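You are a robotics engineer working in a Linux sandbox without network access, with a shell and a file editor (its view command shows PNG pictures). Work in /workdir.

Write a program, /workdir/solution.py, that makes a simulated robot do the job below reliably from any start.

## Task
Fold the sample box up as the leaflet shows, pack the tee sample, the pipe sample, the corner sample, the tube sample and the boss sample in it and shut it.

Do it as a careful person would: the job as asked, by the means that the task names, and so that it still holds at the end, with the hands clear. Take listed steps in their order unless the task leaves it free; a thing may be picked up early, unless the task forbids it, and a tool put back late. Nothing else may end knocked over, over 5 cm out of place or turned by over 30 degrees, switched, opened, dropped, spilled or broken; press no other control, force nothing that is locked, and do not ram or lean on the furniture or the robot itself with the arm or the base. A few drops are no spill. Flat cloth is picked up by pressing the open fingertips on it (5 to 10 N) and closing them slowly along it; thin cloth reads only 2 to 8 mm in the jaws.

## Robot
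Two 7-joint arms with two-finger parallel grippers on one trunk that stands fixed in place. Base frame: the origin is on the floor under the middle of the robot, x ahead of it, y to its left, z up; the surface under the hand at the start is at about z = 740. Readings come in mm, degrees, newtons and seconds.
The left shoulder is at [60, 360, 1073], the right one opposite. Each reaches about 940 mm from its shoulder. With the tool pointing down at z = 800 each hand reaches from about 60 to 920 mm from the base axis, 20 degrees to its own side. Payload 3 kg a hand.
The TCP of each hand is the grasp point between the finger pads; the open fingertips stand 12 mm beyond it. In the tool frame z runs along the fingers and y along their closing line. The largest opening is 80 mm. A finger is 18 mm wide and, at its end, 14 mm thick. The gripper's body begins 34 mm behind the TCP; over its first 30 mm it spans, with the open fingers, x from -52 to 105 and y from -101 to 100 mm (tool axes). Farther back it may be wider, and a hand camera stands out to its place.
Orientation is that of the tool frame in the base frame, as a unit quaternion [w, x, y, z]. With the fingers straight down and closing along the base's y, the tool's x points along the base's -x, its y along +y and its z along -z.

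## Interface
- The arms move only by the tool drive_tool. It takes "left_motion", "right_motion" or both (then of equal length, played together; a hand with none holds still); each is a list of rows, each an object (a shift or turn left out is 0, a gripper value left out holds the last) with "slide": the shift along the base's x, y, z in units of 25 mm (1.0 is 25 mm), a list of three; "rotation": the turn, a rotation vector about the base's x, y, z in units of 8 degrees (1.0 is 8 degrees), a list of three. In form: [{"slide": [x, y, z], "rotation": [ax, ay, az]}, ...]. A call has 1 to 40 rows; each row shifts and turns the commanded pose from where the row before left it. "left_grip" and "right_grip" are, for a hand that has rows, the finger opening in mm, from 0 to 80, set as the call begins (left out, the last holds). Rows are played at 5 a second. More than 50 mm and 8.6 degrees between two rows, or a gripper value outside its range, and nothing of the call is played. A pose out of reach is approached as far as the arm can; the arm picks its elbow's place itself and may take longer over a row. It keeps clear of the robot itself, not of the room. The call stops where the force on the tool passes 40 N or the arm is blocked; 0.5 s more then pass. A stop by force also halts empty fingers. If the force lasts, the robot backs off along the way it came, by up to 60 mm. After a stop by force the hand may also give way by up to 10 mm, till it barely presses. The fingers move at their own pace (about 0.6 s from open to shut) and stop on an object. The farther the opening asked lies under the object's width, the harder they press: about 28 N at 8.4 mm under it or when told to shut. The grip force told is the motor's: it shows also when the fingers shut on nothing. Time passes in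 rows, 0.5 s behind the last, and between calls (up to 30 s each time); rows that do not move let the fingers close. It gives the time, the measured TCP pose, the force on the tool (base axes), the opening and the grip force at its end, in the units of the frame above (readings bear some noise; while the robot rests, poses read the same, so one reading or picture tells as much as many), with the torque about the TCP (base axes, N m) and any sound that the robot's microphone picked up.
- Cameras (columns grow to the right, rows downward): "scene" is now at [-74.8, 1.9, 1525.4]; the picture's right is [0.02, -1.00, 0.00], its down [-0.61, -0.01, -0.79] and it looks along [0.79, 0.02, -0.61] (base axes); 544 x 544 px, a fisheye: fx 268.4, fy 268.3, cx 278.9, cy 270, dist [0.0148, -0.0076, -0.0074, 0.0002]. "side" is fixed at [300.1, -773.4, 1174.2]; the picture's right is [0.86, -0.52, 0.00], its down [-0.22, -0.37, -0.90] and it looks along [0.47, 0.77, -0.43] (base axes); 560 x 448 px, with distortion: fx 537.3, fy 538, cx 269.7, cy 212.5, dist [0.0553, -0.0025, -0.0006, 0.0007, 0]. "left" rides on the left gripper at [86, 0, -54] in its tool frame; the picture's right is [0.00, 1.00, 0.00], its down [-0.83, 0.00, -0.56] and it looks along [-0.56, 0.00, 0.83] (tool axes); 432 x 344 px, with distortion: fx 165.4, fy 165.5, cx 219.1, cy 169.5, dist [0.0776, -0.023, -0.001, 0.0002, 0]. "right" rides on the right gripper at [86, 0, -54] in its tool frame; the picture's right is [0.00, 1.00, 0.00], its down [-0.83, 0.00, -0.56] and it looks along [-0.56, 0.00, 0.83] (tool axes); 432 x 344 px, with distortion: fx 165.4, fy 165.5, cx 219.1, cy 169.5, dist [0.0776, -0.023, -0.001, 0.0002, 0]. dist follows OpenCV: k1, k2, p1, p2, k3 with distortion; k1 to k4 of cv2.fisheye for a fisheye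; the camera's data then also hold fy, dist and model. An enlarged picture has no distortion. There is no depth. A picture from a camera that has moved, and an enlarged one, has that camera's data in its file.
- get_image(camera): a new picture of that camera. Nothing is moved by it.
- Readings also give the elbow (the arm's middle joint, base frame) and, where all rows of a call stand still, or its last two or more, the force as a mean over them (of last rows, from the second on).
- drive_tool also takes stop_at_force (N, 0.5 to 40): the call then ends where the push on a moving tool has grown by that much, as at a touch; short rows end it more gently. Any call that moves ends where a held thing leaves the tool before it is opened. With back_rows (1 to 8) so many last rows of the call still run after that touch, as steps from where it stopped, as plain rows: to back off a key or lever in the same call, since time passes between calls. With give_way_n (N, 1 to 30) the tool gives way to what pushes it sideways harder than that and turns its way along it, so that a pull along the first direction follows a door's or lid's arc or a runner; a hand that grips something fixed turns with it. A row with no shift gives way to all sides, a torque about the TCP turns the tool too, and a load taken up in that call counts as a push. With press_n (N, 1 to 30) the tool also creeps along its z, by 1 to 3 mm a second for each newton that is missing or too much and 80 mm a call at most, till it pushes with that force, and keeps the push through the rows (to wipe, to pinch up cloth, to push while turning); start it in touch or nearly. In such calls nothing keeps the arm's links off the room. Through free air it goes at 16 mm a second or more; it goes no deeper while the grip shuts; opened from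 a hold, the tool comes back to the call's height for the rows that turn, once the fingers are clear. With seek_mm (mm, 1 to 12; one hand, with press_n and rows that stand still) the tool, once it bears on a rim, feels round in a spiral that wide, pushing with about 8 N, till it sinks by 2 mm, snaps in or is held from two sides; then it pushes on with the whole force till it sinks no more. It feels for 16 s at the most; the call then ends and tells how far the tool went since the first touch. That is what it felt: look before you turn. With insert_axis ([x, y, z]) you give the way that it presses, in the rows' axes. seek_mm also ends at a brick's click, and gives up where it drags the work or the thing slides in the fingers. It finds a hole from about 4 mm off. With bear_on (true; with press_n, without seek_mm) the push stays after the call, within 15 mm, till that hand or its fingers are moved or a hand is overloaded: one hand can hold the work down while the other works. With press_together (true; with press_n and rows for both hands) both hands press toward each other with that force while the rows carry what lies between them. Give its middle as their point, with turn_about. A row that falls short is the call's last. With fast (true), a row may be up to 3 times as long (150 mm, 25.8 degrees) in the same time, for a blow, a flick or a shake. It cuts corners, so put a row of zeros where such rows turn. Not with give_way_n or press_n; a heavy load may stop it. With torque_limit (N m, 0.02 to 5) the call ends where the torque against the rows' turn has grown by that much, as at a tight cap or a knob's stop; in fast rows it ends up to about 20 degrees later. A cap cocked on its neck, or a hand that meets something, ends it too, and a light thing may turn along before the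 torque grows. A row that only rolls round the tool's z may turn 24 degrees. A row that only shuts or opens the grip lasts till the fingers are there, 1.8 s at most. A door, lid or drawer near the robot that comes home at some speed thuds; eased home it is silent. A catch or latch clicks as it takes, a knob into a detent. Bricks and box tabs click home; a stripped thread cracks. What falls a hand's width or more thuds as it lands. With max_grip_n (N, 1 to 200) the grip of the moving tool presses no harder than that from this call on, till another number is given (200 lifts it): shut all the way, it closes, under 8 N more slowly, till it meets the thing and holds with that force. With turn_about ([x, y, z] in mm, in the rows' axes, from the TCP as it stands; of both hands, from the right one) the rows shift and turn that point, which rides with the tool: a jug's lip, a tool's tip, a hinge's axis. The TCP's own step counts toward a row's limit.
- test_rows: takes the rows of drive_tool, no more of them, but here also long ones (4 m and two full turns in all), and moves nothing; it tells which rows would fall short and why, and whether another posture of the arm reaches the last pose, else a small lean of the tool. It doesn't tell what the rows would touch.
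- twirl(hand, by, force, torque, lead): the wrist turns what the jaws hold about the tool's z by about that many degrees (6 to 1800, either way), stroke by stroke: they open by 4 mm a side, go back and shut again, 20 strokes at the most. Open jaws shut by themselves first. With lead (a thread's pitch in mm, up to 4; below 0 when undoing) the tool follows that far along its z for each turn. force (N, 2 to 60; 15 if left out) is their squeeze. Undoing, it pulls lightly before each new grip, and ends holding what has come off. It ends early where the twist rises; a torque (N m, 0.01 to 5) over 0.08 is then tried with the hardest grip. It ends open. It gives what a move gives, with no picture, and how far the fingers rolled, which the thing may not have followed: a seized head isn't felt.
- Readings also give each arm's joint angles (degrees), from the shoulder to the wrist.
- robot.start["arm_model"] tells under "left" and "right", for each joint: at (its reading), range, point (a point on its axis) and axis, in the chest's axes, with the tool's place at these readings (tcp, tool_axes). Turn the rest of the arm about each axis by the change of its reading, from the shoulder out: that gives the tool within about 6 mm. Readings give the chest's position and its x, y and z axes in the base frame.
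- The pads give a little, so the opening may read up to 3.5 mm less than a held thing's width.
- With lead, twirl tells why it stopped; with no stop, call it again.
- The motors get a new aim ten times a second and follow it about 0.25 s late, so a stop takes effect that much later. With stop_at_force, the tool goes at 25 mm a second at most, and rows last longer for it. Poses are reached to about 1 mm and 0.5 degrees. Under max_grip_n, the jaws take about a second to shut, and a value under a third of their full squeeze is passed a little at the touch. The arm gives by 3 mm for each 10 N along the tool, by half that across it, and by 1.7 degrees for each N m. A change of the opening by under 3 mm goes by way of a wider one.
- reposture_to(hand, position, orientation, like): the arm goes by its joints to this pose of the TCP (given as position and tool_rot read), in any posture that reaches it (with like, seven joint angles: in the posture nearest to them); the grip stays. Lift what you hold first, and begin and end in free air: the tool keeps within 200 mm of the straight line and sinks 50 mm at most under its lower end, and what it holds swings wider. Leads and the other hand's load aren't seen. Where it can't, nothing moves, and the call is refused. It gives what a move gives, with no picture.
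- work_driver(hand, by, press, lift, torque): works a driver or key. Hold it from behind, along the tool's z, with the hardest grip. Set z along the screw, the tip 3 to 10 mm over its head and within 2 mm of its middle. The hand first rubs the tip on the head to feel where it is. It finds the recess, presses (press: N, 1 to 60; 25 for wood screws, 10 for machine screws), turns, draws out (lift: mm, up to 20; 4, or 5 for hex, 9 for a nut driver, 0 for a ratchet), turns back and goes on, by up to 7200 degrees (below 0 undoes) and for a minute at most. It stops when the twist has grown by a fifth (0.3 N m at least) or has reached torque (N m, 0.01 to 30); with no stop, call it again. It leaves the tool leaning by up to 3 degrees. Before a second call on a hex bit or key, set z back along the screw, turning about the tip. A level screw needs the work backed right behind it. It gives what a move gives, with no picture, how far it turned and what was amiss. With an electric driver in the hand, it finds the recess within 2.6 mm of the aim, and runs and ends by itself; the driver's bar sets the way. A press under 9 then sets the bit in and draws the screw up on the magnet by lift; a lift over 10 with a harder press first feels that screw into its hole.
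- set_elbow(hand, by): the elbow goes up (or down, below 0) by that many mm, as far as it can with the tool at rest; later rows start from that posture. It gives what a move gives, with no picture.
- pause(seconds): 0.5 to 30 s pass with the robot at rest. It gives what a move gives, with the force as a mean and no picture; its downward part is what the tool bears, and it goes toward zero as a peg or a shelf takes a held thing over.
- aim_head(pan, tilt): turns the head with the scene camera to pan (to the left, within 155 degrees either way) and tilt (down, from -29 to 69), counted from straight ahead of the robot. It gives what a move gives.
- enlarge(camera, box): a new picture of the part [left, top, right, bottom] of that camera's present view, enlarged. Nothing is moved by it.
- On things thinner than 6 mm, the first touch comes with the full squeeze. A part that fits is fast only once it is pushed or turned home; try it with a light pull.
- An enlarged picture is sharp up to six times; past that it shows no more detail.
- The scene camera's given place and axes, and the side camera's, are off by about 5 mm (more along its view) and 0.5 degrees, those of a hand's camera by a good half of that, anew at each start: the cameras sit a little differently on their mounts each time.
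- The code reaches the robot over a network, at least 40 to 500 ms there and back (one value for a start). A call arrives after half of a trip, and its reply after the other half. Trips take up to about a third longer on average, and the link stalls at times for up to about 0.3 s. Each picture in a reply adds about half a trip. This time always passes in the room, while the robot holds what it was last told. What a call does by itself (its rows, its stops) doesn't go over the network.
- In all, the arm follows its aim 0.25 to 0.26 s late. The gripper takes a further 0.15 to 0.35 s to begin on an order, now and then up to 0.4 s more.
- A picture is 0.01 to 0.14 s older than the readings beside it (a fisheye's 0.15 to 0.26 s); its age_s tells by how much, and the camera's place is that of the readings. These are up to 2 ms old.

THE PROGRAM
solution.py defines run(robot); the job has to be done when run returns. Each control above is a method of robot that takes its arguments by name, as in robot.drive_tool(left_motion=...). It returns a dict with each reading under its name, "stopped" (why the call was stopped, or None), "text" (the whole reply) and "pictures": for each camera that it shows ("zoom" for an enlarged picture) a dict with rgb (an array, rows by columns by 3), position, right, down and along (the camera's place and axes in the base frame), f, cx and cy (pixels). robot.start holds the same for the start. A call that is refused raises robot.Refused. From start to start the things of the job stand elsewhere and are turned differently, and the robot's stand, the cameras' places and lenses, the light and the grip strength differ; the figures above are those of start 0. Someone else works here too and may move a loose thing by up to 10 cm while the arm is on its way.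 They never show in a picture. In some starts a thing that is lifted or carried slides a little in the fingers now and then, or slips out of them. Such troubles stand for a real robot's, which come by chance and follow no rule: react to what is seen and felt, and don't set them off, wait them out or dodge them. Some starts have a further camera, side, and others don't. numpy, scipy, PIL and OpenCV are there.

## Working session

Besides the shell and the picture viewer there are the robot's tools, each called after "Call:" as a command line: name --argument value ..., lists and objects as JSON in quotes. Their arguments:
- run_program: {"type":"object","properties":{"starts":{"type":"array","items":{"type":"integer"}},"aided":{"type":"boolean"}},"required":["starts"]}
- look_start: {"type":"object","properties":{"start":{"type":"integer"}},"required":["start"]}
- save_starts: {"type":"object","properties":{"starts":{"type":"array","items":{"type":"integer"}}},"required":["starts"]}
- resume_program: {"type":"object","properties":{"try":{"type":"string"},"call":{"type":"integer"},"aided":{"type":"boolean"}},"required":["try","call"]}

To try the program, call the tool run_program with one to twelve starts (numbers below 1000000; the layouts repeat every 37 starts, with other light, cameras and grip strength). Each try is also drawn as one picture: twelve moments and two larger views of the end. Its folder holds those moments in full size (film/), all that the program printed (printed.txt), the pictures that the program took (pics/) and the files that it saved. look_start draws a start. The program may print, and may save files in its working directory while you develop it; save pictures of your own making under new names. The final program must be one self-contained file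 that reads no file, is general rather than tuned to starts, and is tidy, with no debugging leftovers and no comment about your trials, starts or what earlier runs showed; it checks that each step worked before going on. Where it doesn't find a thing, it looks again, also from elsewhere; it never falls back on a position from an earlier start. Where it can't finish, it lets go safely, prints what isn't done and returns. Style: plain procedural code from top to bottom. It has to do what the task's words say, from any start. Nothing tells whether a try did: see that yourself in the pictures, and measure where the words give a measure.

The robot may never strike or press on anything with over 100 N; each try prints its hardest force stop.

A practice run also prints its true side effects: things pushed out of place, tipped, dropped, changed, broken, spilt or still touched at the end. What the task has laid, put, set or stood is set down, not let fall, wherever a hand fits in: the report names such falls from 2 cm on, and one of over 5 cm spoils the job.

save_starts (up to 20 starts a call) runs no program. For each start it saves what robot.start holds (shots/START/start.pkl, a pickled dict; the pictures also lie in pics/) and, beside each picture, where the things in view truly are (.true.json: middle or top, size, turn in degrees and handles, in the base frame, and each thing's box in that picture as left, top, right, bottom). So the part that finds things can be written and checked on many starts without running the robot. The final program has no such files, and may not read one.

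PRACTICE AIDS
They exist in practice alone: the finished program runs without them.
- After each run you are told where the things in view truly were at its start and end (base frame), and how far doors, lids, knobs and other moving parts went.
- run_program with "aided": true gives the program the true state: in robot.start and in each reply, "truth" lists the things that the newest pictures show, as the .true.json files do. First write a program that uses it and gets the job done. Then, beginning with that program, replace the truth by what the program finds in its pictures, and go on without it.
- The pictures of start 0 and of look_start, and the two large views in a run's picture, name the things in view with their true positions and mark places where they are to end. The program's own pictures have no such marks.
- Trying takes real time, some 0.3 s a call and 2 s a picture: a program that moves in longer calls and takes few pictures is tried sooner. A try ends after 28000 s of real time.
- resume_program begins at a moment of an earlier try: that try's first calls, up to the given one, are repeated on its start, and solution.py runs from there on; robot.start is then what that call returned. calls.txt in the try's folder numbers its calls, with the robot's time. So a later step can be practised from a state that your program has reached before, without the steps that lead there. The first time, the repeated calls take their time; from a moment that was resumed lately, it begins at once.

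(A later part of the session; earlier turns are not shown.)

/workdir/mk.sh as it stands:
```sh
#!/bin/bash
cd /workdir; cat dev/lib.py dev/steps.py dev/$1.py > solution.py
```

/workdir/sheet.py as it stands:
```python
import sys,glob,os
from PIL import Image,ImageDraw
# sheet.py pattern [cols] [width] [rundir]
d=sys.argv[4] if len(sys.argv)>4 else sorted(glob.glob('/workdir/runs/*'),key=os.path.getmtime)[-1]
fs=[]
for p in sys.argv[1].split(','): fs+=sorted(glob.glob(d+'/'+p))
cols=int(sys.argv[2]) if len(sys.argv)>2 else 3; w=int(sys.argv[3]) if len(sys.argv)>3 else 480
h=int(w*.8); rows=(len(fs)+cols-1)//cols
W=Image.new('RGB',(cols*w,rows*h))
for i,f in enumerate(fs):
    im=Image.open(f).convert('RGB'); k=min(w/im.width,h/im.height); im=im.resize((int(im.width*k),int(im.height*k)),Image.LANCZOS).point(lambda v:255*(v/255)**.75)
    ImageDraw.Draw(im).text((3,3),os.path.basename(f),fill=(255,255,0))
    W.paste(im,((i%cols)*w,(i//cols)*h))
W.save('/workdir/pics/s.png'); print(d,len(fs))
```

```bash
cd /workdir; for r in 010_start12 011_start12 012_start10; do echo == $r; cut -c1-220 runs/$r/log.txt | head -40; done; ls runs/011_start12 runs/011_start12/film | head -50
```

```text
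== 010_start12
down t=10.1 | l tip [ 53.9 -59.5   7.3] F [ 4.6 -2.7 26.9] e [-1.1  0.5 11.3] w 0.1 | r tip [-169.5   29.3   59.9] F [-0.8  0.6 -0.3] e [ 0.5 -0.7 -0.1] w 0.2
push t=15.5 | l tip [ 53.8 -59.4   7.2] F [ 4.7 -2.6 26.7] e [-1.1  0.6 11.2] w 0.1 | r tip [-155.5   29.7    0.4] F [-6.9  1.1 -0.1] e [-3.5 -0.3  0.4] w 0.2
lift t=19.2 | r tip [-140.    30.9   37.1] F [-5.1  2.2  0.8] e [-2.4  0.9  1.3] w 0.2
  [1 45] bw=-0 fw=0 iw=-0 lbe=0 lfe=0 ls=43 rfe=0 rs=0 wt=-0 [(array([1.1, 0.9, 1. ]), -177.0, 0)]
  [2 rel] bw=-0 fw=0 iw=-0 lbe=0 lfe=0 ls=18 rfe=0 rs=0 wt=-0 [(array([1.1, 0.9, 1. ]), -177.0, 0)]
a70 t=27.4 | r tip [-125.7   29.5   40.5] F [-5.3  2.   0.6] e [-2.6 -0.5  2.6] w 0.2
  [3 a70] bw=0 fw=0 iw=-0 lbe=0 lfe=0 ls=65 rfe=0 rs=0 wt=-0 [(array([1.1, 0.9, 1. ]), -177.0, 0)]
  [4 rel70] bw=0 fw=0 iw=-0 lbe=0 lfe=0 ls=32 rfe=0 rs=0 wt=-0 [(array([1.1, 0.9, 1. ]), -177.0, 0)]
a90 t=35.1 | r tip [-107.6   28.3   43. ] F [-2.7  0.4  2.1] e [-2.1 -1.7  2. ] w 0.2
  [5 a90] bw=0 fw=0 iw=-0 lbe=0 lfe=0 ls=87 rfe=0 rs=0 wt=-0 [(array([1.1, 0.9, 1. ]), -178.0, 0)]
  [6 rel90] bw=0 fw=0 iw=-0 lbe=0 lfe=0 ls=52 rfe=0 rs=0 wt=-0 [(array([1.1, 0.9, 1. ]), -178.0, 0)]
a105 t=42.6 | r tip [-97.   27.6  41.6] F [-3.6  0.5  3.8] e [-1.9 -2.4  2.4] w 0.2
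  [7 a105] bw=0 fw=0 iw=-0 lbe=0 lfe=0 ls=101 rfe=0 rs=0 wt=-0 [(array([1.1, 0.9, 1. ]), -178.0, 0)]
  [8 rel105] bw=0 fw=0 iw=-0 lbe=0 lfe=0 ls=68 rfe=0 rs=0 wt=-0 [(array([1.1, 0.9, 1. ]), -178.0, 0)]
a120 t=50.3 | r tip [-86.2  28.2  37.8] F [-2.6  0.2  3.1] e [-0.8 -1.8  3.7] w 0.2
  [9 a120] bw=0 fw=0 iw=-0 lbe=0 lfe=0 ls=118 rfe=0 rs=0 wt=-0 [(array([1.1, 0.9, 1. ]), -178.0, 0)]
  [10 rel120] bw=0 fw=0 iw=-0 lbe=0 lfe=0 ls=83 rfe=0 rs=0 wt=-0 [(array([1.1, 0.9, 1. ]), -178.0, 0)]
  [11 wait] bw=0 fw=0 iw=-0 lbe=0 lfe=0 ls=83 rfe=0 rs=0 wt=-0 [(array([1.1, 0.9, 1. ]), -178.0, 0)]
e60 t=82.8 | r tip [-69.  118.7  24.3] F [-12.3  16.9   3. ] e [-7.3  8.2  4.3] w 0.2
  [12 e60] bw=-9 fw=2 iw=-0 lbe=23 llw=0 ls=112 rfe=2 rs=0 wt=1 [(array([7.1, 1.6, 4. ]), 179.0, 2)]
  [13 rel60] bw=0 fw=1 iw=-0 lbe=21 llw=0 ls=89 rfe=1 rs=0 wt=1 [(array([7.1, 1.6, 1. ]), 179.0, 0)]
  stopped: stopped in row 14 (left hand): the force on the tool passed its limit at 41 N (the readings are from after the
e90 t=91.4 | r tip [-62.1 113.2  22.3] F [-0.5 -0.3 -0.2] e [0. 0. 0.] w 0.2
  [14 e90] bw=0 fw=0 iw=-0 lbe=17 llw=0 ls=71 rfe=1 rs=0 wt=1 [(array([ 43.3, -14.3,   1. ]), 175.0, 0)]
  [15 rel90] fw=0 iw=-0 lbe=14 lfe=-1 llw=0 ls=64 rfe=1 rs=0 wt=1 [(array([ 62.6, -29.3,   1. ]), 177.0, 0)]
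e115 t=101.3 | r tip [-49.2  73.1  20.3] F [ 0.2  0.1 -0.1] e [-1.2  0.8  0.3] w 0.2
  [16 e115] bw=0 fw=0 iw=-0 lbe=14 lfe=-1 llw=0 ls=64 rs=0 wt=1 [(array([ 72.2, -35.8,   1. ]), 178.0, 0)]
  [17 rel115] bw=0 fw=0 iw=-0 lbe=14 lfe=-1 llw=0 ls=64 rs=0 wt=1 [(array([ 73.2, -35.9,   1. ]), 177.0, 0)]
e130 t=110.1 | r tip [-51.5  61.5  19.8] F [-0.  -0.1 -0.5] e [-0.5  0.3 -0.2] w 0.2
  [18 e130] bw=-0 fw=0 iw=-0 lbe=14 lfe=-1 llw=0 ls=64 rs=0 wt=1 [(array([ 74.2, -36.9,   2. ]), 178.0, 0)]
  [19 rel130] bw=0 fw=0 iw=-0 lbe=14 lfe=-1 llw=0 ls=64 rs=0 wt=1 [(array([ 74.2, -36.9,   1. ]), 177.0, 0)]
== 011_start12
down t=10.0 | l tip [ 54.  -59.7   7.2] F [ 2.6 -2.6 26.6] e [-0.9  0.3 11.2] w 0.1 | r tip [-170.    29.6   59.5] F [0.2 0.2 0.2] e [ 0.  -0.5 -0.5] w 0.2
push t=15.5 | l tip [ 54.1 -59.5   7.2] F [ 3.3 -2.4 26.7] e [-0.9  0.5 11.2] w 0.1 | r tip [-155.2   29.8    0.4] F [-7.6  1.   0.4] e [-3.2 -0.2  0.4] w 0.2
a90 t=25.7 | r tip [-107.8   27.9   44.1] F [-3.3 -0.2  3. ] e [-2.3 -2.1  3.1] w 0.2
  [1 a90] bw=0 fw=0 iw=-0 lbe=-0 lfe=0 ls=86 rfe=0 rs=0 wt=-0 [(array([1.1, 0.9, 1. ]), -178.0, 0)]
  [2 rel90] bw=0 fw=0 iw=-0 lbe=-0 lfe=0 ls=46 rfe=0 rs=0 wt=-0 [(array([1.1, 0.9, 1. ]), -178.0, 0)]
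a120 t=36.1 | r tip [-87.   27.9  37.8] F [-1.7 -1.1  4.7] e [-1.7 -2.1  2.9] w 0.2
  [3 a120] bw=0 fw=0 iw=-0 lbe=-0 lfe=0 ls=116 rfe=0 rs=0 wt=-0 [(array([1.1, 0.9, 1. ]), -178.0, 0)]
  [4 rel120] bw=0 fw=0 iw=-0 lbe=-0 lfe=0 ls=64 rfe=0 rs=0 wt=-0 [(array([1.1, 1.9, 1. ]), -178.0, 0)]
a140 t=48.0 | r tip [-75.2  27.9  28.5] F [-2.   0.6  6.4] e [-0.9 -2.1  4.7] w 0.2
  [5 a140] bw=0 fw=0 iw=-0 lbe=-5 lfe=-5 ls=137 rfe=0 rs=0 wt=-0 [(array([1.1, 1.9, 1. ]), -178.0, 0)]
  [6 rel140] bw=0 fw=0 iw=-0 lbe=-1 lfe=-1 ls=77 rfe=0 rs=0 wt=-0 [(array([1.1, 1.9, 1. ]), -178.0, 0)]
a155 t=61.0 | r tip [-72.2  27.8  22. ] F [-3.7 -0.  14.3] e [-3.8 -2.2  9.4] w 0.2
  [7 a155] bw=0 fw=0 iw=-0 lbe=-28 lfe=-28 ls=147 rfe=0 rs=0 wt=-0 [(array([1.1, 1.9, 1. ]), -178.0, 0)]
  [8 rel155] bw=0 fw=0 iw=-0 lbe=-12 lfe=-12 ls=85 rfe=0 rs=0 wt=-0 [(array([1.1, 1.9, 1. ]), -178.0, 0)]
a170 t=75.2 | r tip [-66.9  28.5  13.2] F [ 3.5  4.  24.1] e [-2.  -1.6 13.3] w 0.2
  [9 a170] bw=0 fw=0 iw=-0 lbe=-78 lfe=-78 ls=161 rfe=0 rs=0 wt=-0 [(array([1.1, 1.9, 1. ]), -178.0, 0)]
  [10 rel170] bw=0 fw=0 iw=-0 lbe=-41 lfe=-41 ls=93 rfe=0 rs=0 wt=-0 [(array([1.1, 1.9, 1. ]), -178.0, 0)]
a178 t=89.8 | r tip [-67.   26.9  11.8] F [ 7.5  0.9 33.6] e [-3.  -3.1 19. ] w 0.2
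  [11 a178] bw=0 fw=0 iw=-0 lbe=-79 lfe=-79 ls=162 rfe=0 rs=0 wt=-0 [(array([1.1, 1.9, 1. ]), -178.0, 0)]
  [12 rel178] bw=0 fw=0 iw=-0 lbe=-44 lfe=-44 ls=96 rfe=0 rs=0 wt=-0 [(array([1.1, 1.9, 1. ]), -178.0, 0)]
  [13 wait] bw=0 fw=0 iw=-0 lbe=-44 lfe=-44 ls=96 rfe=0 rs=0 wt=-0 [(array([1.1, 1.9, 1. ]), -178.0, 0)]
== 012_start10
hold t=11.5 | l tip [  -0.6 -170.8    7.1] F [ 7.9 -4.2 21.9] e [-0.6 -0.8  9.6] w 70.1
push t=17.8 | r tip [-154.5    1.2    0.6] F [-4.1 -0.4  0.8] e [-2.4  1.3  0.6] w 0.0
lift t=21.2 | r tip [-138.     4.6   43.3] F [-11.7   6.4   0.3] e [-5.6  4.6  2.7] w 0.0
over t=28.6 | r tip [-68.3   0.2  11.1] F [ 0.3  1.  -0.5] e [-0.5  0.2  0.1] w 0.0
  [1 far] bw=0 fw=-0 iw=0 lbe=-0 lfe=1 ls=3 rfe=1 wt=0 [(array([13.1,  1.5,  2. ]), 179.0, 0)]
push t=39.0 | r tip [155.8   0.8   2.5] F [11.2  2.8 12.3] e [3.8 0.8 2.5] w 0.0
lift t=42.4 | r tip [131.5   1.3  41.1] F [-0.5 -0.7 -0.1] e [-0.7  1.3  0.5] w 0.0
over t=49.7 | r tip [66.7  0.1 11.5] F [-0.3  0.   0.2] e [-1.   0.1  0.5] w 0.0
  [2 near] bw=0 fw=-0 iw=0 lfe=1 ls=3 rbe=0 rfe=1 rs=0 wt=-0 [(array([9. , 0.7, 2. ]), 179.0, 0)]
ear90 t=63.4 | r tip [83.  88.1 12.2] F [ 0.8 -1.  -0.5] e [-1.   0.2  0.2] w 59.6
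  [3 e90] bw=0 fw=-0 iw=0 lfe=1 rbe=0 rfe=1 rlw=0 rs=0 wt=-0 [(array([0., 0., 2.]), 179.0, 0)]
ear120 t=66.1 | r tip [83.1 66.  26.5] F [-0.   0.6  0.2] e [-0.9 -0.5 -0.5] w 59.6
pinch t=69.1 | r tip [81.6 42.9 25.7] F [ 0.6 -0.2 -0.7] e [-0.9  0.8 -1.3] w 20.8
  [4 pinch] bw=0 fw=-0 iw=0 lfe=1 rbe=0 rfe=1 rlw=0 rs=0 wt=-0 [(array([0., 0., 2.]), 179.0, 0)]
  [5 free] bw=0 fw=-0 iw=0 lfe=1 rbe=0 rfe=1 rlw=0 rs=0 wt=-0 [(array([0., 0., 2.]), 179.0, 0)]
  text: right hand out of reach, approached as far as the arm can: row 2 (row 2: joint 5, 6 at its end (1 is at the shoulder); short by 18.0 mm and 6.0 degrees)
ear90 t=80.2 | r tip [122.7 114.2  78. ] F [ 0.5 -0.7  0.3] e [211.6  22.7  66. ] w 59.8
  [6 e90] bw=0 fw=-0 iw=0 lfe=1 rbe=0 rfe=1 rlw=0 rs=0 wt=-0 [(array([0., 0., 2.]), 179.0, 0)]
ear120 t=82.9 | r tip [125.1  92.4  93.1] F [ 0.5  0.4 -0.2] e [214.   22.2  66.1] w 59.8
pinch t=85.8 | r tip [124.6  67.8  92.8] F [0.2 0.3 1.2] e [212.   21.9  65.8] w 20.6
  [7 pinch] bw=0 fw=-0 iw=0 lfe=1 rbe=0 rfe=1 rlw=0 rs=0 wt=-0 [(array([0., 0., 2.]), 179.0, 0)]
  [8 free] bw=0 fw=-0 iw=0 lfe=1 rbe=0 rfe=1 rlw=0 rs=0 wt=-0 [(array([0., 0., 2.]), 179.0, 0)]
runs/011_start12:
calls.txt
film
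film.png
log.txt
pics
printed.txt
solution.py
v01_a90.png
v02_rel90.png
v03_a120.png
v04_rel120.png
v05_a140.png
v06_rel140.png
v07_a155.png
v08_rel155.png
v09_a170.png
v10_rel170.png
v11_a178.png
v12_rel178.png
v13_wait.png

runs/011_start12/film:
00_0s.png
01_6s.png
02_19s.png
03_26s.png
04_36s.png
05_48s.png
06_67s.png
07_75s.png
08_81s.png
09_90s.png
10_117s.png
11_118s.png
```

```bash
cd /workdir; mkdir -p old; cp dev/* old/; cat > dev/lib.py <<'EOF'
import numpy as np, cv2, pickle
from scipy.spatial.transform import Rotation as Rot
from PIL import Image
np.set_printoptions(precision=1,suppress=True,linewidth=200)
class S: pass
class Abort(Exception): pass
DOWN=np.diag([1.,-1,-1])
HEADING_MID={'left':110.,'right':240.}
def rot(p):
    return Rot.from_rotvec([-p[5],p[4],0],degrees=True).as_matrix()@Rot.from_euler('z',p[3],degrees=True).as_matrix()@DOWN
def tcp(p):
    R=rot(p); return np.array(p[:3])-12*R[:,2],R
def measured(h,near=None):
    q=S.r[h+'_tool_rot']; R=Rot.from_quat([q[1],q[2],q[3],q[0]]).as_matrix()
    up=-R[:,2]; s=np.hypot(*up[:2]); l=up[:2]*np.degrees(np.arctan2(s,up[2]))/max(s,1e-9)
    x=Rot.from_rotvec([l[1],-l[0],0],degrees=True).apply(R[:,0]); hd=np.degrees(np.arctan2(x[1],x[0]))
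    near=S.cmd[h][3] if near is None else near
    return np.array([*(np.array(S.r[h+'_position'])+12*R[:,2]),near+(hd-near+180)%360-180,*l])
def init(robot):
    S.robot=robot; S.r=robot.start; S.n=0; S.T={}
    S.cmd={h:measured(h,HEADING_MID[h]) for h in ('left','right')}
    S.pics=dict(robot.start.get('pictures') or {})
    note_truth(robot.start)
    if 'side' not in S.pics:
        r=robot.get_image(camera='side'); S.pics['side']=r['pictures']['side']; note_truth(r)
def things(r):
    t=r.get('truth') or []
    return t.get('things',t) if isinstance(t,dict) else t
def note_truth(r):
    for x in things(r): S.T[x['name'].replace('sample box ','')]=x
    if 'sample box' in S.T:
        b=S.T['sample box']; S.box=np.array([b['centre'][0],b['centre'][1],(b['yaw'])%360-180.])
def turn(v,deg):
    c,s=np.cos(np.radians(deg)),np.sin(np.radians(deg)); return np.array([c*v[0]-s*v[1],s*v[0]+c*v[1]])
def B(x,y,z,hd=180,lx=0,ly=0):
    a=S.box[2]
    return np.array([*(S.box[:2]+turn((x,y),a)),740+z,hd+a,*turn((lx,ly),a)])
def toB(p): return np.array([*turn(np.array(p[:2])-S.box[:2],-S.box[2]),p[2]-740])
def vecB(f): return np.array([*turn(f,-S.box[2]),f[2]])
def nsteps(a,b,mm,deg):
    d=b-a
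    ang=np.linalg.norm(d[3:])
    return max(1,int(np.ceil(max((np.linalg.norm(d[:3])+.21*np.hypot(*d[4:]))/mm,ang/deg)-1e-6)))
def go(left=None,right=None,mm=40,deg=8,lg=None,rg=None,hold=0,**kw):
    paths={h:(p if isinstance(p,list) else [p]) for h,p in (('left',left),('right',right)) if p is not None}
    n=max(len(p) for p in paths.values())
    rows={h:[] for h in paths}; cur={h:S.cmd[h] for h in paths}
    for i in range(n):
        nxt={h:paths[h][min(i,len(paths[h])-1)] for h in paths}
        k=max(nsteps(cur[h],nxt[h],mm,deg) for h in paths)
        for h in paths:
            q=[tcp(cur[h]+(nxt[h]-cur[h])*j/k) for j in range(k+1)]
            rows[h]+=[{'slide':((b[0]-a[0])/25).tolist(),'rotation':(Rot.from_matrix(b[1]@a[1].T).as_rotvec(degrees=True)/8).tolist()} for a,b in zip(q,q[1:])]
        cur=nxt
    for h in paths: rows[h]+=[{'slide':[0,0,0]}]*hold
    N=len(rows[h])
    for i in range(0,N,40):
        args={h+'_motion':rows[h][i:i+40] for h in paths}
        if lg is not None: args['left_grip']=lg
        if rg is not None: args['right_grip']=rg
        S.r=S.robot.drive_tool(**args,**kw)
        extra=[l for l in S.r['text'].split('\n') if not l.startswith(('t:','left_','right_','chest','head','stopped','stops so')) and 'joints allow' not in l]
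        if extra: print('  text:',' | '.join(extra)[:400])
        if 'out of reach' in S.r['text']: raise Abort('reach')
        if S.r['stopped']: break
    for h in paths:
        S.cmd[h]=cur[h]
        if S.r['stopped'] or 'press_n' in kw: S.cmd[h]=measured(h)
    if S.r['stopped']: print('  stopped:',S.r['stopped'][:140])
    return S.r
def M(h,path,grip=None,**kw):
    return go(**{h:path,h[0]+'g':grip},**kw)
def up(h,z=90,grip=None,**kw):
    p=S.cmd[h].copy(); p[2]=740+z; M(h,p,grip,**kw)
def rep(tag='',hs='lr'):
    s=f"{tag} t={S.r['t']:.0f}"
    for h in [x for x in ('left','right') if x[0] in hs]:
        m=measured(h)
        s+=f" | {h[0]} {toB(m)} F {vecB(S.r[h+'_force'])} e {vecB((m-S.cmd[h])[:3])} w {S.r[h+'_gripper_width']}"
    print(s)
def project(pic,X):
    X=np.atleast_2d(X)-pic['position']; x=X@pic['right']; y=X@pic['down']; z=X@pic['along']
    d=pic.get('dist'); 
    if pic.get('model')=='fisheye':
        r=np.hypot(x,y); t=np.arctan2(r,z); td=t*(1+d[0]*t**2+d[1]*t**4+d[2]*t**6+d[3]*t**8); a=x*td/np.maximum(r,1e-9); b=y*td/np.maximum(r,1e-9)
    else:
        a=x/z; b=y/z
        if d is not None:
            r2=a*a+b*b; k=1+d[0]*r2+d[1]*r2**2+d[4]*r2**3
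            a,b=a*k+2*d[2]*a*b+d[3]*(r2+2*a*a),b*k+d[2]*(r2+2*b*b)+2*d[3]*a*b
    return np.column_stack([pic['f']*a+pic['cx'],pic.get('fy',pic['f'])*b+pic['cy']])
def zoom(cam,pts,name=None):
    uv=project(S.pics[cam],np.array(pts))
    h,w={'side':(448,560),'scene':(544,544)}[cam]
    box=[int(max(0,uv[:,0].min())),int(max(0,uv[:,1].min())),int(min(w,uv[:,0].max())),int(min(h,uv[:,1].max()))]
    r=S.robot.enlarge(camera=cam,box=box)
    if name: Image.fromarray(r['pictures']['zoom']['rgb']).save(name+'.png')
    return r
def look(tag,cam='side',lim=(-130,130,-190,190,0,130),update=False):
    S.n+=1
    r=zoom(cam,[B(u,v,z)[:3] for u in lim[:2] for v in lim[2:4] for z in lim[4:]],f'v{S.n:02d}_{tag}')
    t=things(r)
    print(f'  [{S.n} {tag}]',' '.join(f"{''.join(w[0] for w in x['name'].split()[2:])}={x['now']:.0f}" for x in sorted(t,key=lambda x:x['name']) if 'now' in x),*[f"box {toB(x['centre'])} yaw {x['yaw']%360-180-S.box[2]:.0f} tilt {x['tilt']}" for x in t if x['name']=='sample box'])
    if update: note_truth(r)
    return r
_log=[]
def print(*a):
    _log.append(' '.join(str(x) for x in a))
    open('log.txt','w').write('\n'.join(_log)+'\n')
def run(robot):
    init(robot)
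    try: main()
    except Abort as e: print('ABORT',e); look('abort')
sin=lambda a: np.sin(np.radians(a))
cos=lambda a: np.cos(np.radians(a))
EOF
cat > dev/steps.py <<'EOF'
def press(h,x,y,hd,lx,ly,force=24,grip=0,z0=3):
    z=z0+.3+13*abs(sin(np.hypot(lx,ly)))
    M(h,[B(x,y,80,hd,lx,ly),B(x,y,z+4,hd,lx,ly)],grip)
    M(h,[B(x,y,z-2,hd,lx,ly)],mm=1)
    M(h,[B(x,y,z-force/2.4,hd,lx,ly)],mm=2,hold=2); rep('hold',h[0])
def fold_side(s,end=146):
    h='right'; L=51.5
    def Q(u,z,y=0,ly=0): return B(s*(u+12.5),y,z+7*abs(sin(ly)),270,0,ly)
    M(h,[Q(150,80),Q(148,3)],0)
    M(h,[Q(147,0),Q(139.5,0)],mm=1,hold=1); rep('push',h[0])
    def A(a):
        return Q(91.5+1.5*sin(a)+(L if a<90 else 40)*cos(a),1.5+min(L*sin(a)-12,40*sin(a))-(1.5*cos(a) if a>90 else 0),-55,-18)
    M(h,[Q(139.5-L*(1-cos(t)),L*sin(t)) for t in range(4,53,4)],mm=5); rep('lift',h[0])
    M(h,[Q(150,32),Q(150,10,-55,-18)])
    M(h,[Q(137,10,-55,-18)]+[A(x) for x in list(range(25,end,6))+[end]],mm=10,hold=2); rep('over'); look('over')
    M(h,[A(x) for x in range(end,64,-10)]+[Q(115,85,-55,-18)],mm=15)
EOF
cat > dev/e5.py <<'EOF'
def main():
    h='right'
    for f in (4,12):
        M(h,[B(0,-30,60,270),B(0,-30,6,270)],80)
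        M(h,B(0,-30,6,270),hold=8,press_n=f); rep('pressed','r')
        p=S.cmd[h].copy(); p[0]-=40
        M(h,p,mm=6,press_n=f); rep('dragged','r'); look('drag',update=True)
        p=S.cmd[h].copy(); p[3]+=20
        M(h,p,deg=3,press_n=f); rep('turned','r'); look('turn',update=True)
        p=S.cmd[h].copy(); p[3]-=20; p[1]-=40
        M(h,p,deg=3,press_n=f); rep('both','r'); look('both',update=True)
        up(h,60)
    up(h,120)
    M(h,B(0,-200,120,270))
    press('left',0,62,0,-10,17)
    fold_side(1); look('far')
    fold_side(-1); look('near')
    up('left',120); look('end')
EOF
./mk.sh e5
```

```text
(no output)
```

Call:
run_program --starts '[10]' --aided true

```text
start 10: the program ran to its end; ended at 105 s after 43 calls; force stops 3, the hardest at 40 N; side effects: none; picture: runs/013_start10/film.png
truly, at the start (base frame, mm): sample box middle [580.0, -180.0, 741.0], turned -178.0 degrees; tee sample middle [473.0, 99.0, 755.0], turned 21.0 degrees; sample box inside top [580.0, -182.0, 743.0], turned -178.0 degrees; pipe sample middle [426.0, 270.0, 755.0], turned 73.0 degrees; corner sample middle [703.0, 52.0, 755.0], turned 73.0 degrees; tube sample middle [616.0, 116.0, 755.0], turned -82.0 degrees; boss sample middle [539.0, 154.0, 754.0], turned 12.0 degrees; sample box right side middle [463.0, -185.0, 741.0], turned to 0.0 degrees (shut 90.0, open 0.0); sample box right back ear middle [468.0, -292.0, 741.0], turned to 0.0 degrees (shut 90.0, open 0.0); sample box right front ear middle [458.0, -78.0, 741.0], turned to -0.0 degrees (shut 90.0, open 0.0); sample box back wall middle [584.0, -288.0, 741.0], turned to -0.0 degrees (shut 90.0, open 0.0); sample box front wall middle [575.0, -73.0, 741.0], turned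 to -0.0 degrees (shut 90.0, open 0.0); sample box wall top middle [574.0, -44.0, 741.0], turned to -0.0 degrees (shut 90.0, open 0.0); sample box inner wall middle [573.0, -16.0, 741.0], turned to -0.0 degrees (shut 90.0, open 0.0); sample box left side middle [697.0, -175.0, 741.0], turned to 0.0 degrees (shut 90.0, open 0.0); sample box right lid wing middle [482.0, -397.0, 741.0], turned to 0.0 degrees (shut 90.0, open 0.0)
truly, at the end (base frame, mm): sample box middle [536.0, -213.0, 742.0], turned 180.0 degrees; tee sample middle [473.0, 99.0, 755.0], turned 21.0 degrees; sample box inside top [536.0, -215.0, 743.0], turned 180.0 degrees; pipe sample middle [426.0, 270.0, 755.0], turned 73.0 degrees; corner sample middle [703.0, 52.0, 755.0], turned 73.0 degrees; tube sample middle [616.0, 116.0, 755.0], turned -82.0 degrees; boss sample middle [539.0, 154.0, 754.0], turned 12.0 degrees; sample box right back ear middle [419.0, -320.0, 742.0], turned to 0.1 degrees (shut 90.0, open 0.0); sample box right side middle [419.0, -213.0, 742.0], turned to 0.7 degrees (shut 90.0, open 0.0); sample box front wall middle [536.0, -106.0, 742.0], turned to 0.6 degrees (shut 90.0, open 0.0); sample box wall top middle [536.0, -77.0, 742.0], turned to 0.0 degrees (shut 90.0, open 0.0); sample box back wall middle [536.0, -321.0, 742.0], turned to -0.0 degrees (shut 90.0, open 0.0); sample box inner wall middle [536.0, -49.0, 742.0], turned to 0.0 degrees (shut 90.0, open 0.0); sample box right lid wing middle [429.0, -426.0, 742.0], turned to 0.2 degrees (shut 90.0, open 0.0); sample box left front ear middle [651.0, -106.0, 750.0], turned to -0.0 degrees (shut 90.0, open 0.0); sample box left side middle [651.0, -213.0, 750.0], turned to 19.3 degrees (shut 90.0, open 0.0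)
truly, parts that move: sample box right side turns from 90 (shut) to 0 (open) degrees: 0 at the start, 0 to 0.7 on the way, 0.7 at the end; sample box right back ear turns from 90 (shut) to 0 (open) degrees: 0 at the start, 0 to 0.2 on the way, 0.1 at the end; sample box right front ear turns from 90 (shut) to 0 (open) degrees: -0 at the start, -0 to 2.1 on the way, 1.1 at the end; sample box back wall turns from 90 (shut) to 0 (open) degrees: -0 at the start, -1.6 to 0.1 on the way, -0 at the end; sample box front wall turns from 90 (shut) to 0 (open) degrees: -0 at the start, -0 to 2.2 on the way, 0.6 at the end; sample box wall top turns from 90 (shut) to 0 (open) degrees: -0 at the start, -0 to -0 on the way, 0 at the end; sample box inner wall turns from 90 (shut) to 0 (open) degrees: -0 at the start, -0 to -0 on the way, 0 at the end; sample box left side turns from 90 (shut) to 0 (open) degrees: 0 at the start, 0 to 47.1 on the way, 19.3 at the end
```

```bash
cd /workdir; d=$(ls -dt runs/*|head -1); cat $d/log.txt; python3 sheet.py 'v*.png' 4 1600
```

```text
pressed t=6 | r [  0.7 -30.1   3.4] F [-0.9 -0.5  3.6] e [0. 0. 0.] w 80.2
dragged t=8 | r [-38.2 -29.1   3.2] F [ 1.8 -0.2  5.5] e [0. 0. 0.] w 80.1
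  [1 drag] bw=0 fw=0 lbe=0 ls=0 l=-0 rbe=0 rfe=0 rs=0 wt=0 box [-14.    0.5   1. ] yaw 1 tilt 0
turned t=11 | r [-25.  -28.3   3.2] F [-0.8  2.   5.7] e [0. 0. 0.] w 80.2
  [2 turn] bw=0 fw=0 lbe=0 ls=0 l=-0 rbe=0 rfe=0 rs=0 wt=0 box [0. 0. 1.] yaw 1 tilt 0
both t=14 | r [-28.2 -68.1   3.4] F [-0.4  1.2  3.1] e [0. 0. 0.] w 80.1
  [3 both] bw=0 fw=0 lbe=0 ls=0 l=-0 rbe=0 rfe=0 rlw=0 rs=0 box [ -0.8 -11.    1. ] yaw -1 tilt 0
pressed t=20 | r [ -0.7 -30.    3.3] F [-4.5 -2.  12.6] e [0. 0. 0.] w 79.8
dragged t=22 | r [-37.8 -27.7   3.2] F [ 4.7  0.2 11.6] e [0. 0. 0.] w 79.3
  [4 drag] bw=0 fw=0 lbe=0 ls=0 l=-0 rbe=0 rfe=0 rs=0 wt=0 box [-21.9   3.1   1. ] yaw 1 tilt 0
turned t=24 | r [-18.4 -28.9   3.3] F [-0.3  3.4 12. ] e [0. 0. 0.] w 80.1
  [5 turn] bw=0 fw=0 lbe=0 ls=0 l=-0 rbe=0 rfe=0 rs=0 wt=0 box [-1.1 -1.9  1. ] yaw 1 tilt 0
both t=27 | r [-21.  -66.3   3.3] F [-0.4  3.7 10.8] e [0. 0. 0.] w 79.9
  [6 both] bw=0 fw=0 lbe=0 ls=0 l=-0 rbe=0 rfe=0 rs=0 wt=0 box [ -0.2 -25.1   1. ] yaw -2 tilt 0
hold t=41 | l [ 0.1 62.3  6.4] F [-0.1  3.  14.7] e [0.1 0.3 8.7] w 0.1
  stopped: stopped in row 9 (right hand): the force on the tool passed its limit at 40 N (the readings are from after the stop); the commanded pose is 
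push t=47 | r [153.2   0.2   0.2] F [ 6.1 -1.   1.1] e [1.2 0.2 0.2] w 0.1
lift t=50 | r [133.5   0.3  39.6] F [ 4.5 -1.2 -1.1] e [ 1.3  0.3 -1. ] w 0.1
over t=60 | l [ 0.1 61.7  7.8] F [-1.2 -0.4  4.1] e [ 0.1 -0.3 10.1] w 0.1 | r [ 72.1 -53.3  20.9] F [0.1 1.1 0.1] e [ 0.4  1.7 -0.8] w 0.1
  [7 over] bw=-0 fw=1 iw=0 lbe=0 lfe=-0 ls=19 rfe=1 rs=1 wt=0 box [-8.  -0.6  2. ] yaw -3 tilt 0
  [8 far] bw=-0 fw=1 iw=0 lbe=0 lfe=-0 ls=19 rfe=1 rs=1 wt=0 box [-8.  -0.6  2. ] yaw -3 tilt 0
  stopped: stopped in row 8 (right hand): the force on the tool passed its limit at 40 N (the readings are from after the stop); the commanded pose is 
  stopped: stopped in row 4 (right hand): the force on the tool passed its limit at 40 N (the readings are from after the stop); the commanded pose is 
push t=85 | r [-126.5  -14.6   35.3] F [-0.4 -2.1  0.6] e [0. 0. 0.] w 0.1
lift t=90 | r [-136.9   -0.4   36.3] F [-13.3  -3.4  -9.2] e [-4.7 -0.4 -4.3] w 0.1
over t=98 | l [-2.4 67.5  8.2] F [-0.8  0.4  5.1] e [-2.4  5.5 10.5] w 0.1 | r [-71.4 -55.4  21.5] F [-0.2  0.4  0.1] e [ 0.3 -0.4 -0.2] w 0.1
  [9 over] bw=-0 fw=1 iw=0 lfe=-0 ls=19 rbe=0 rfe=1 rs=1 wt=0 box [-8.8  3.5  1. ] yaw -3 tilt 0
  [10 near] bw=-0 fw=1 iw=0 lfe=-0 ls=19 rbe=0 rfe=1 rs=1 wt=0 box [-8.8  3.5  1. ] yaw -3 tilt 0
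  [11 end] bw=-0 fw=1 iw=0 lfe=-0 ls=19 rbe=0 rlw=0 rs=1 wt=0 box [-8.8  3.5  2. ] yaw -3 tilt 0
/workdir/runs/013_start10 11
```

View /workdir/pics/s.png

```text
read_image /workdir/pics/s.png failed: ret.returncode=1, ret.stderr=b'convert: the picture is 6400x3840 pixels; each side may be at most 4096\n'
```

```bash
cd /workdir; cat sheet.py; python3 sheet.py 'v0[789]*.png' 3 600; cut -c1-200 runs/013_start10/calls.txt | sed -n 22,45p
```

```text
import sys,glob,os
from PIL import Image,ImageDraw
# sheet.py pattern [cols] [width] [rundir]
d=sys.argv[4] if len(sys.argv)>4 else sorted(glob.glob('/workdir/runs/*'),key=os.path.getmtime)[-1]
fs=[]
for p in sys.argv[1].split(','): fs+=sorted(glob.glob(d+'/'+p))
cols=int(sys.argv[2]) if len(sys.argv)>2 else 3; w=int(sys.argv[3]) if len(sys.argv)>3 else 480
h=int(w*.8); rows=(len(fs)+cols-1)//cols
W=Image.new('RGB',(cols*w,rows*h))
for i,f in enumerate(fs):
    im=Image.open(f).convert('RGB'); k=min(w/im.width,h/im.height); im=im.resize((int(im.width*k),int(im.height*k)),Image.LANCZOS).point(lambda v:255*(v/255)**.75)
    ImageDraw.Draw(im).text((3,3),os.path.basename(f),fill=(255,255,0))
    W.paste(im,((i%cols)*w,(i//cols)*h))
W.save('/workdir/pics/s.png'); print(d,len(fs))
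/workdir/runs/013_start10 3
22 39.4 s drive_tool
23 41.4 s drive_tool
24 44.1 s drive_tool
25 47.1 s drive_tool
26 50.5 s drive_tool
27 52.8 s drive_tool
28 59.5 s drive_tool
29 59.7 s enlarge
30 63.4 s drive_tool
31 63.6 s enlarge
32 66.1 s drive_tool
33 74.9 s drive_tool
34 83.7 s drive_tool
35 85.2 s drive_tool
36 90.2 s drive_tool
37 91.8 s drive_tool
38 97.8 s drive_tool
39 98.1 s enlarge
40 101.7 s drive_tool
41 102.0 s enlarge
42 104.1 s drive_tool
43 104.3 s enlarge
```

View /workdir/pics/s.png

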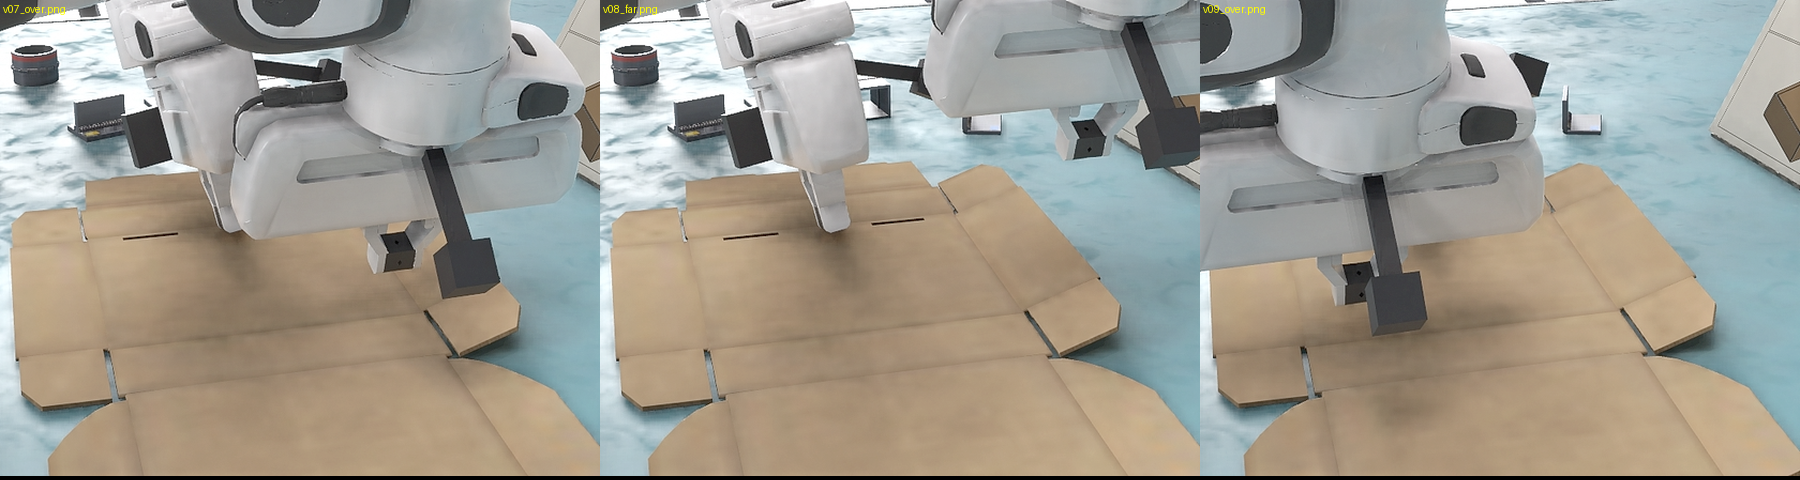

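```bash
cd /workdir
cat > dev/steps.py <<'EOF'
T=13.
def straddle(hinge,n,hd,b,roll,w,sink=0):
    "inner fingertip's far corner on the parent panel, b inside the hinge; n: outward direction"
    n=np.array(n,float); d=w/2+T
    p=np.array(hinge)+n*(d*cos(roll)-b)
    return B(*p,3.3+d*sin(roll)-sink,hd,*(-roll*n))
def stuck(L,b,roll,s):
    a=np.degrees(np.arcsin(min(1,(s+b*sin(roll)+1.5*cos(roll))/L)))
    return roll+a, b*cos(roll)+L*cos(a)-1.5*sin(roll)-T
def repx(tag,h):
    rep(tag,h[0]); m=measured(h); print('     lean',vecB([*m[4:],0])[:2],'torque',vecB(S.r[h+'_wrist_torque'])*100,'grip',S.r[h+'_finger_force'])
def fold1(h,hinge,n,hd,L,lim):
    Q=lambda *a: straddle(hinge,n,hd,*a)
    sink=9
    b=80+T-L-4
    M(h,[Q(b,-1,80,-80),Q(b,-1,80,-4)],80,hold=1,max_grip_n=200)
    M(h,Q(b,-1,80,2),mm=1)
    M(h,Q(b,-1,80,sink),mm=2,hold=1); repx('down',h)
    b-=4
    M(h,Q(b,-1,72,sink),0,hold=6,max_grip_n=7); repx('squeeze',h)
    M(h,[Q(b,r,stuck(L,b,r,1.5)[1],sink) for r in range(2,17,2)],0,deg=3,hold=1); repx('roll16',h); look('r16',lim=lim)
    M(h,[Q(b,r,stuck(L,b,r,1.5)[1],sink) for r in range(18,33,2)],0,deg=3,hold=1); repx('roll32',h); look('r32',lim=lim)
    M(h,[Q(b+6,28,80,-3),Q(b+6,6,80,-3)],80,hold=1); repx('open',h); look('open',lim=lim)
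    b+=6
    M(h,Q(b,6,80,2),mm=1)
    M(h,Q(b,6,80,sink),mm=2,hold=1); repx('down',h)
    b-=3
    M(h,Q(b,6,74,sink),0,hold=6,max_grip_n=7); repx('squeeze',h)
    M(h,[Q(b,r,stuck(L,b,r,12)[1],sink) for r in range(8,29,2)],0,deg=3,hold=1); repx('roll28',h); look('r28',lim=lim)
    for w in (45,30,20):
        M(h,Q(b,26,w,sink),0,mm=2,hold=3,max_grip_n=12); repx(f'w{w}',h); look(f'w{w}',lim=lim)
    M(h,[Q(b,26,70,-3),Q(b,10,70,-80)],80,max_grip_n=200); look('free',lim=lim)
EOF
cat > dev/e6.py <<'EOF'
def main():
    fold1('right',(-91.5,0),(-1,0),270,51.5,(-170,10,-80,80,0,70))
    look('x',update=True)
    fold1('right',(91.5,0),(1,0),270,51.5,(-10,170,-80,80,0,70))
EOF
./mk.sh e6
```

```text
(no output)
```

Call:
run_program --starts '[10]' --aided true

```text
start 10: the program ran to its end; ended at 84 s after 47 calls; force stops 3, the hardest at 40 N; side effects: none; picture: runs/014_start10/film.png
truly, at the start (base frame, mm): sample box middle [580.0, -180.0, 741.0], turned -178.0 degrees; tee sample middle [473.0, 99.0, 755.0], turned 21.0 degrees; sample box inside top [580.0, -182.0, 743.0], turned -178.0 degrees; pipe sample middle [426.0, 270.0, 755.0], turned 73.0 degrees; corner sample middle [703.0, 52.0, 755.0], turned 73.0 degrees; tube sample middle [616.0, 116.0, 755.0], turned -82.0 degrees; boss sample middle [539.0, 154.0, 754.0], turned 12.0 degrees; sample box right side middle [463.0, -185.0, 741.0], turned to 0.0 degrees (shut 90.0, open 0.0); sample box right back ear middle [468.0, -292.0, 741.0], turned to 0.0 degrees (shut 90.0, open 0.0); sample box right front ear middle [458.0, -78.0, 741.0], turned to -0.0 degrees (shut 90.0, open 0.0); sample box back wall middle [584.0, -288.0, 741.0], turned to -0.0 degrees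 (shut 90.0, open 0.0); sample box front wall middle [575.0, -73.0, 741.0], turned to -0.0 degrees (shut 90.0, open 0.0); sample box wall top middle [574.0, -44.0, 741.0], turned to -0.0 degrees (shut 90.0, open 0.0); sample box inner wall middle [573.0, -16.0, 741.0], turned to -0.0 degrees (shut 90.0, open 0.0); sample box left side middle [697.0, -175.0, 741.0], turned to 0.0 degrees (shut 90.0, open 0.0); sample box right lid wing middle [482.0, -397.0, 741.0], turned to 0.0 degrees (shut 90.0, open 0.0)
truly, at the end (base frame, mm): sample box middle [570.0, -174.0, 741.0], turned -176.0 degrees; tee sample middle [473.0, 99.0, 755.0], turned 21.0 degrees; sample box inside top [570.0, -176.0, 743.0], turned -176.0 degrees; pipe sample middle [426.0, 270.0, 755.0], turned 73.0 degrees; corner sample middle [703.0, 52.0, 755.0], turned 73.0 degrees; tube sample middle [616.0, 116.0, 755.0], turned -82.0 degrees; boss sample middle [539.0, 154.0, 754.0], turned 12.0 degrees; sample box left side middle [686.0, -166.0, 742.0], turned to 0.9 degrees (shut 90.0, open 0.0); sample box left front ear middle [679.0, -59.0, 742.0], turned to -0.0 degrees (shut 90.0, open 0.0); sample box left back ear middle [694.0, -273.0, 742.0], turned to 0.6 degrees (shut 90.0, open 0.0); sample box front wall middle [562.0, -67.0, 742.0], turned to 0.0 degrees (shut 90.0, open 0.0); sample box back wall middle [577.0, -281.0, 741.0], turned to 0.0 degrees (shut 90.0, open 0.0); sample box wall top middle [560.0, -38.0, 742.0], turned to 0.0 degrees (shut 90.0, open 0.0); sample box inner wall middle [558.0, -10.0, 742.0], turned to 0.0 degrees (shut 90.0, open 0.0); sample box right side middle [453.0, -182.0, 742.0], turned to 0.3 degrees (shut 90.0, open 0.0); sample box right front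 ear middle [445.0, -75.0, 742.0], turned to -0.0 degrees (shut 90.0, open 0.0)
truly, parts that move: sample box right side turns from 90 (shut) to 0 (open) degrees: 0 at the start, 0 to 0.3 on the way, 0.3 at the end; sample box right back ear turns from 90 (shut) to 0 (open) degrees: 0 at the start, 0 to 0.2 on the way, 0.2 at the end; sample box right front ear turns from 90 (shut) to 0 (open) degrees: -0 at the start, -0 to -0 on the way, -0 at the end; sample box back wall turns from 90 (shut) to 0 (open) degrees: -0 at the start, -0 to 0.1 on the way, 0 at the end; sample box front wall turns from 90 (shut) to 0 (open) degrees: -0 at the start, -0 to 0.1 on the way, 0 at the end; sample box wall top turns from 90 (shut) to 0 (open) degrees: -0 at the start, -0 to -0 on the way, 0 at the end; sample box inner wall turns from 90 (shut) to 0 (open) degrees: -0 at the start, -0 to -0 on the way, 0 at the end; sample box left side turns from 90 (shut) to 0 (open) degrees: 0 at the start, 0 to 1 on the way, 0.9 at the end
```

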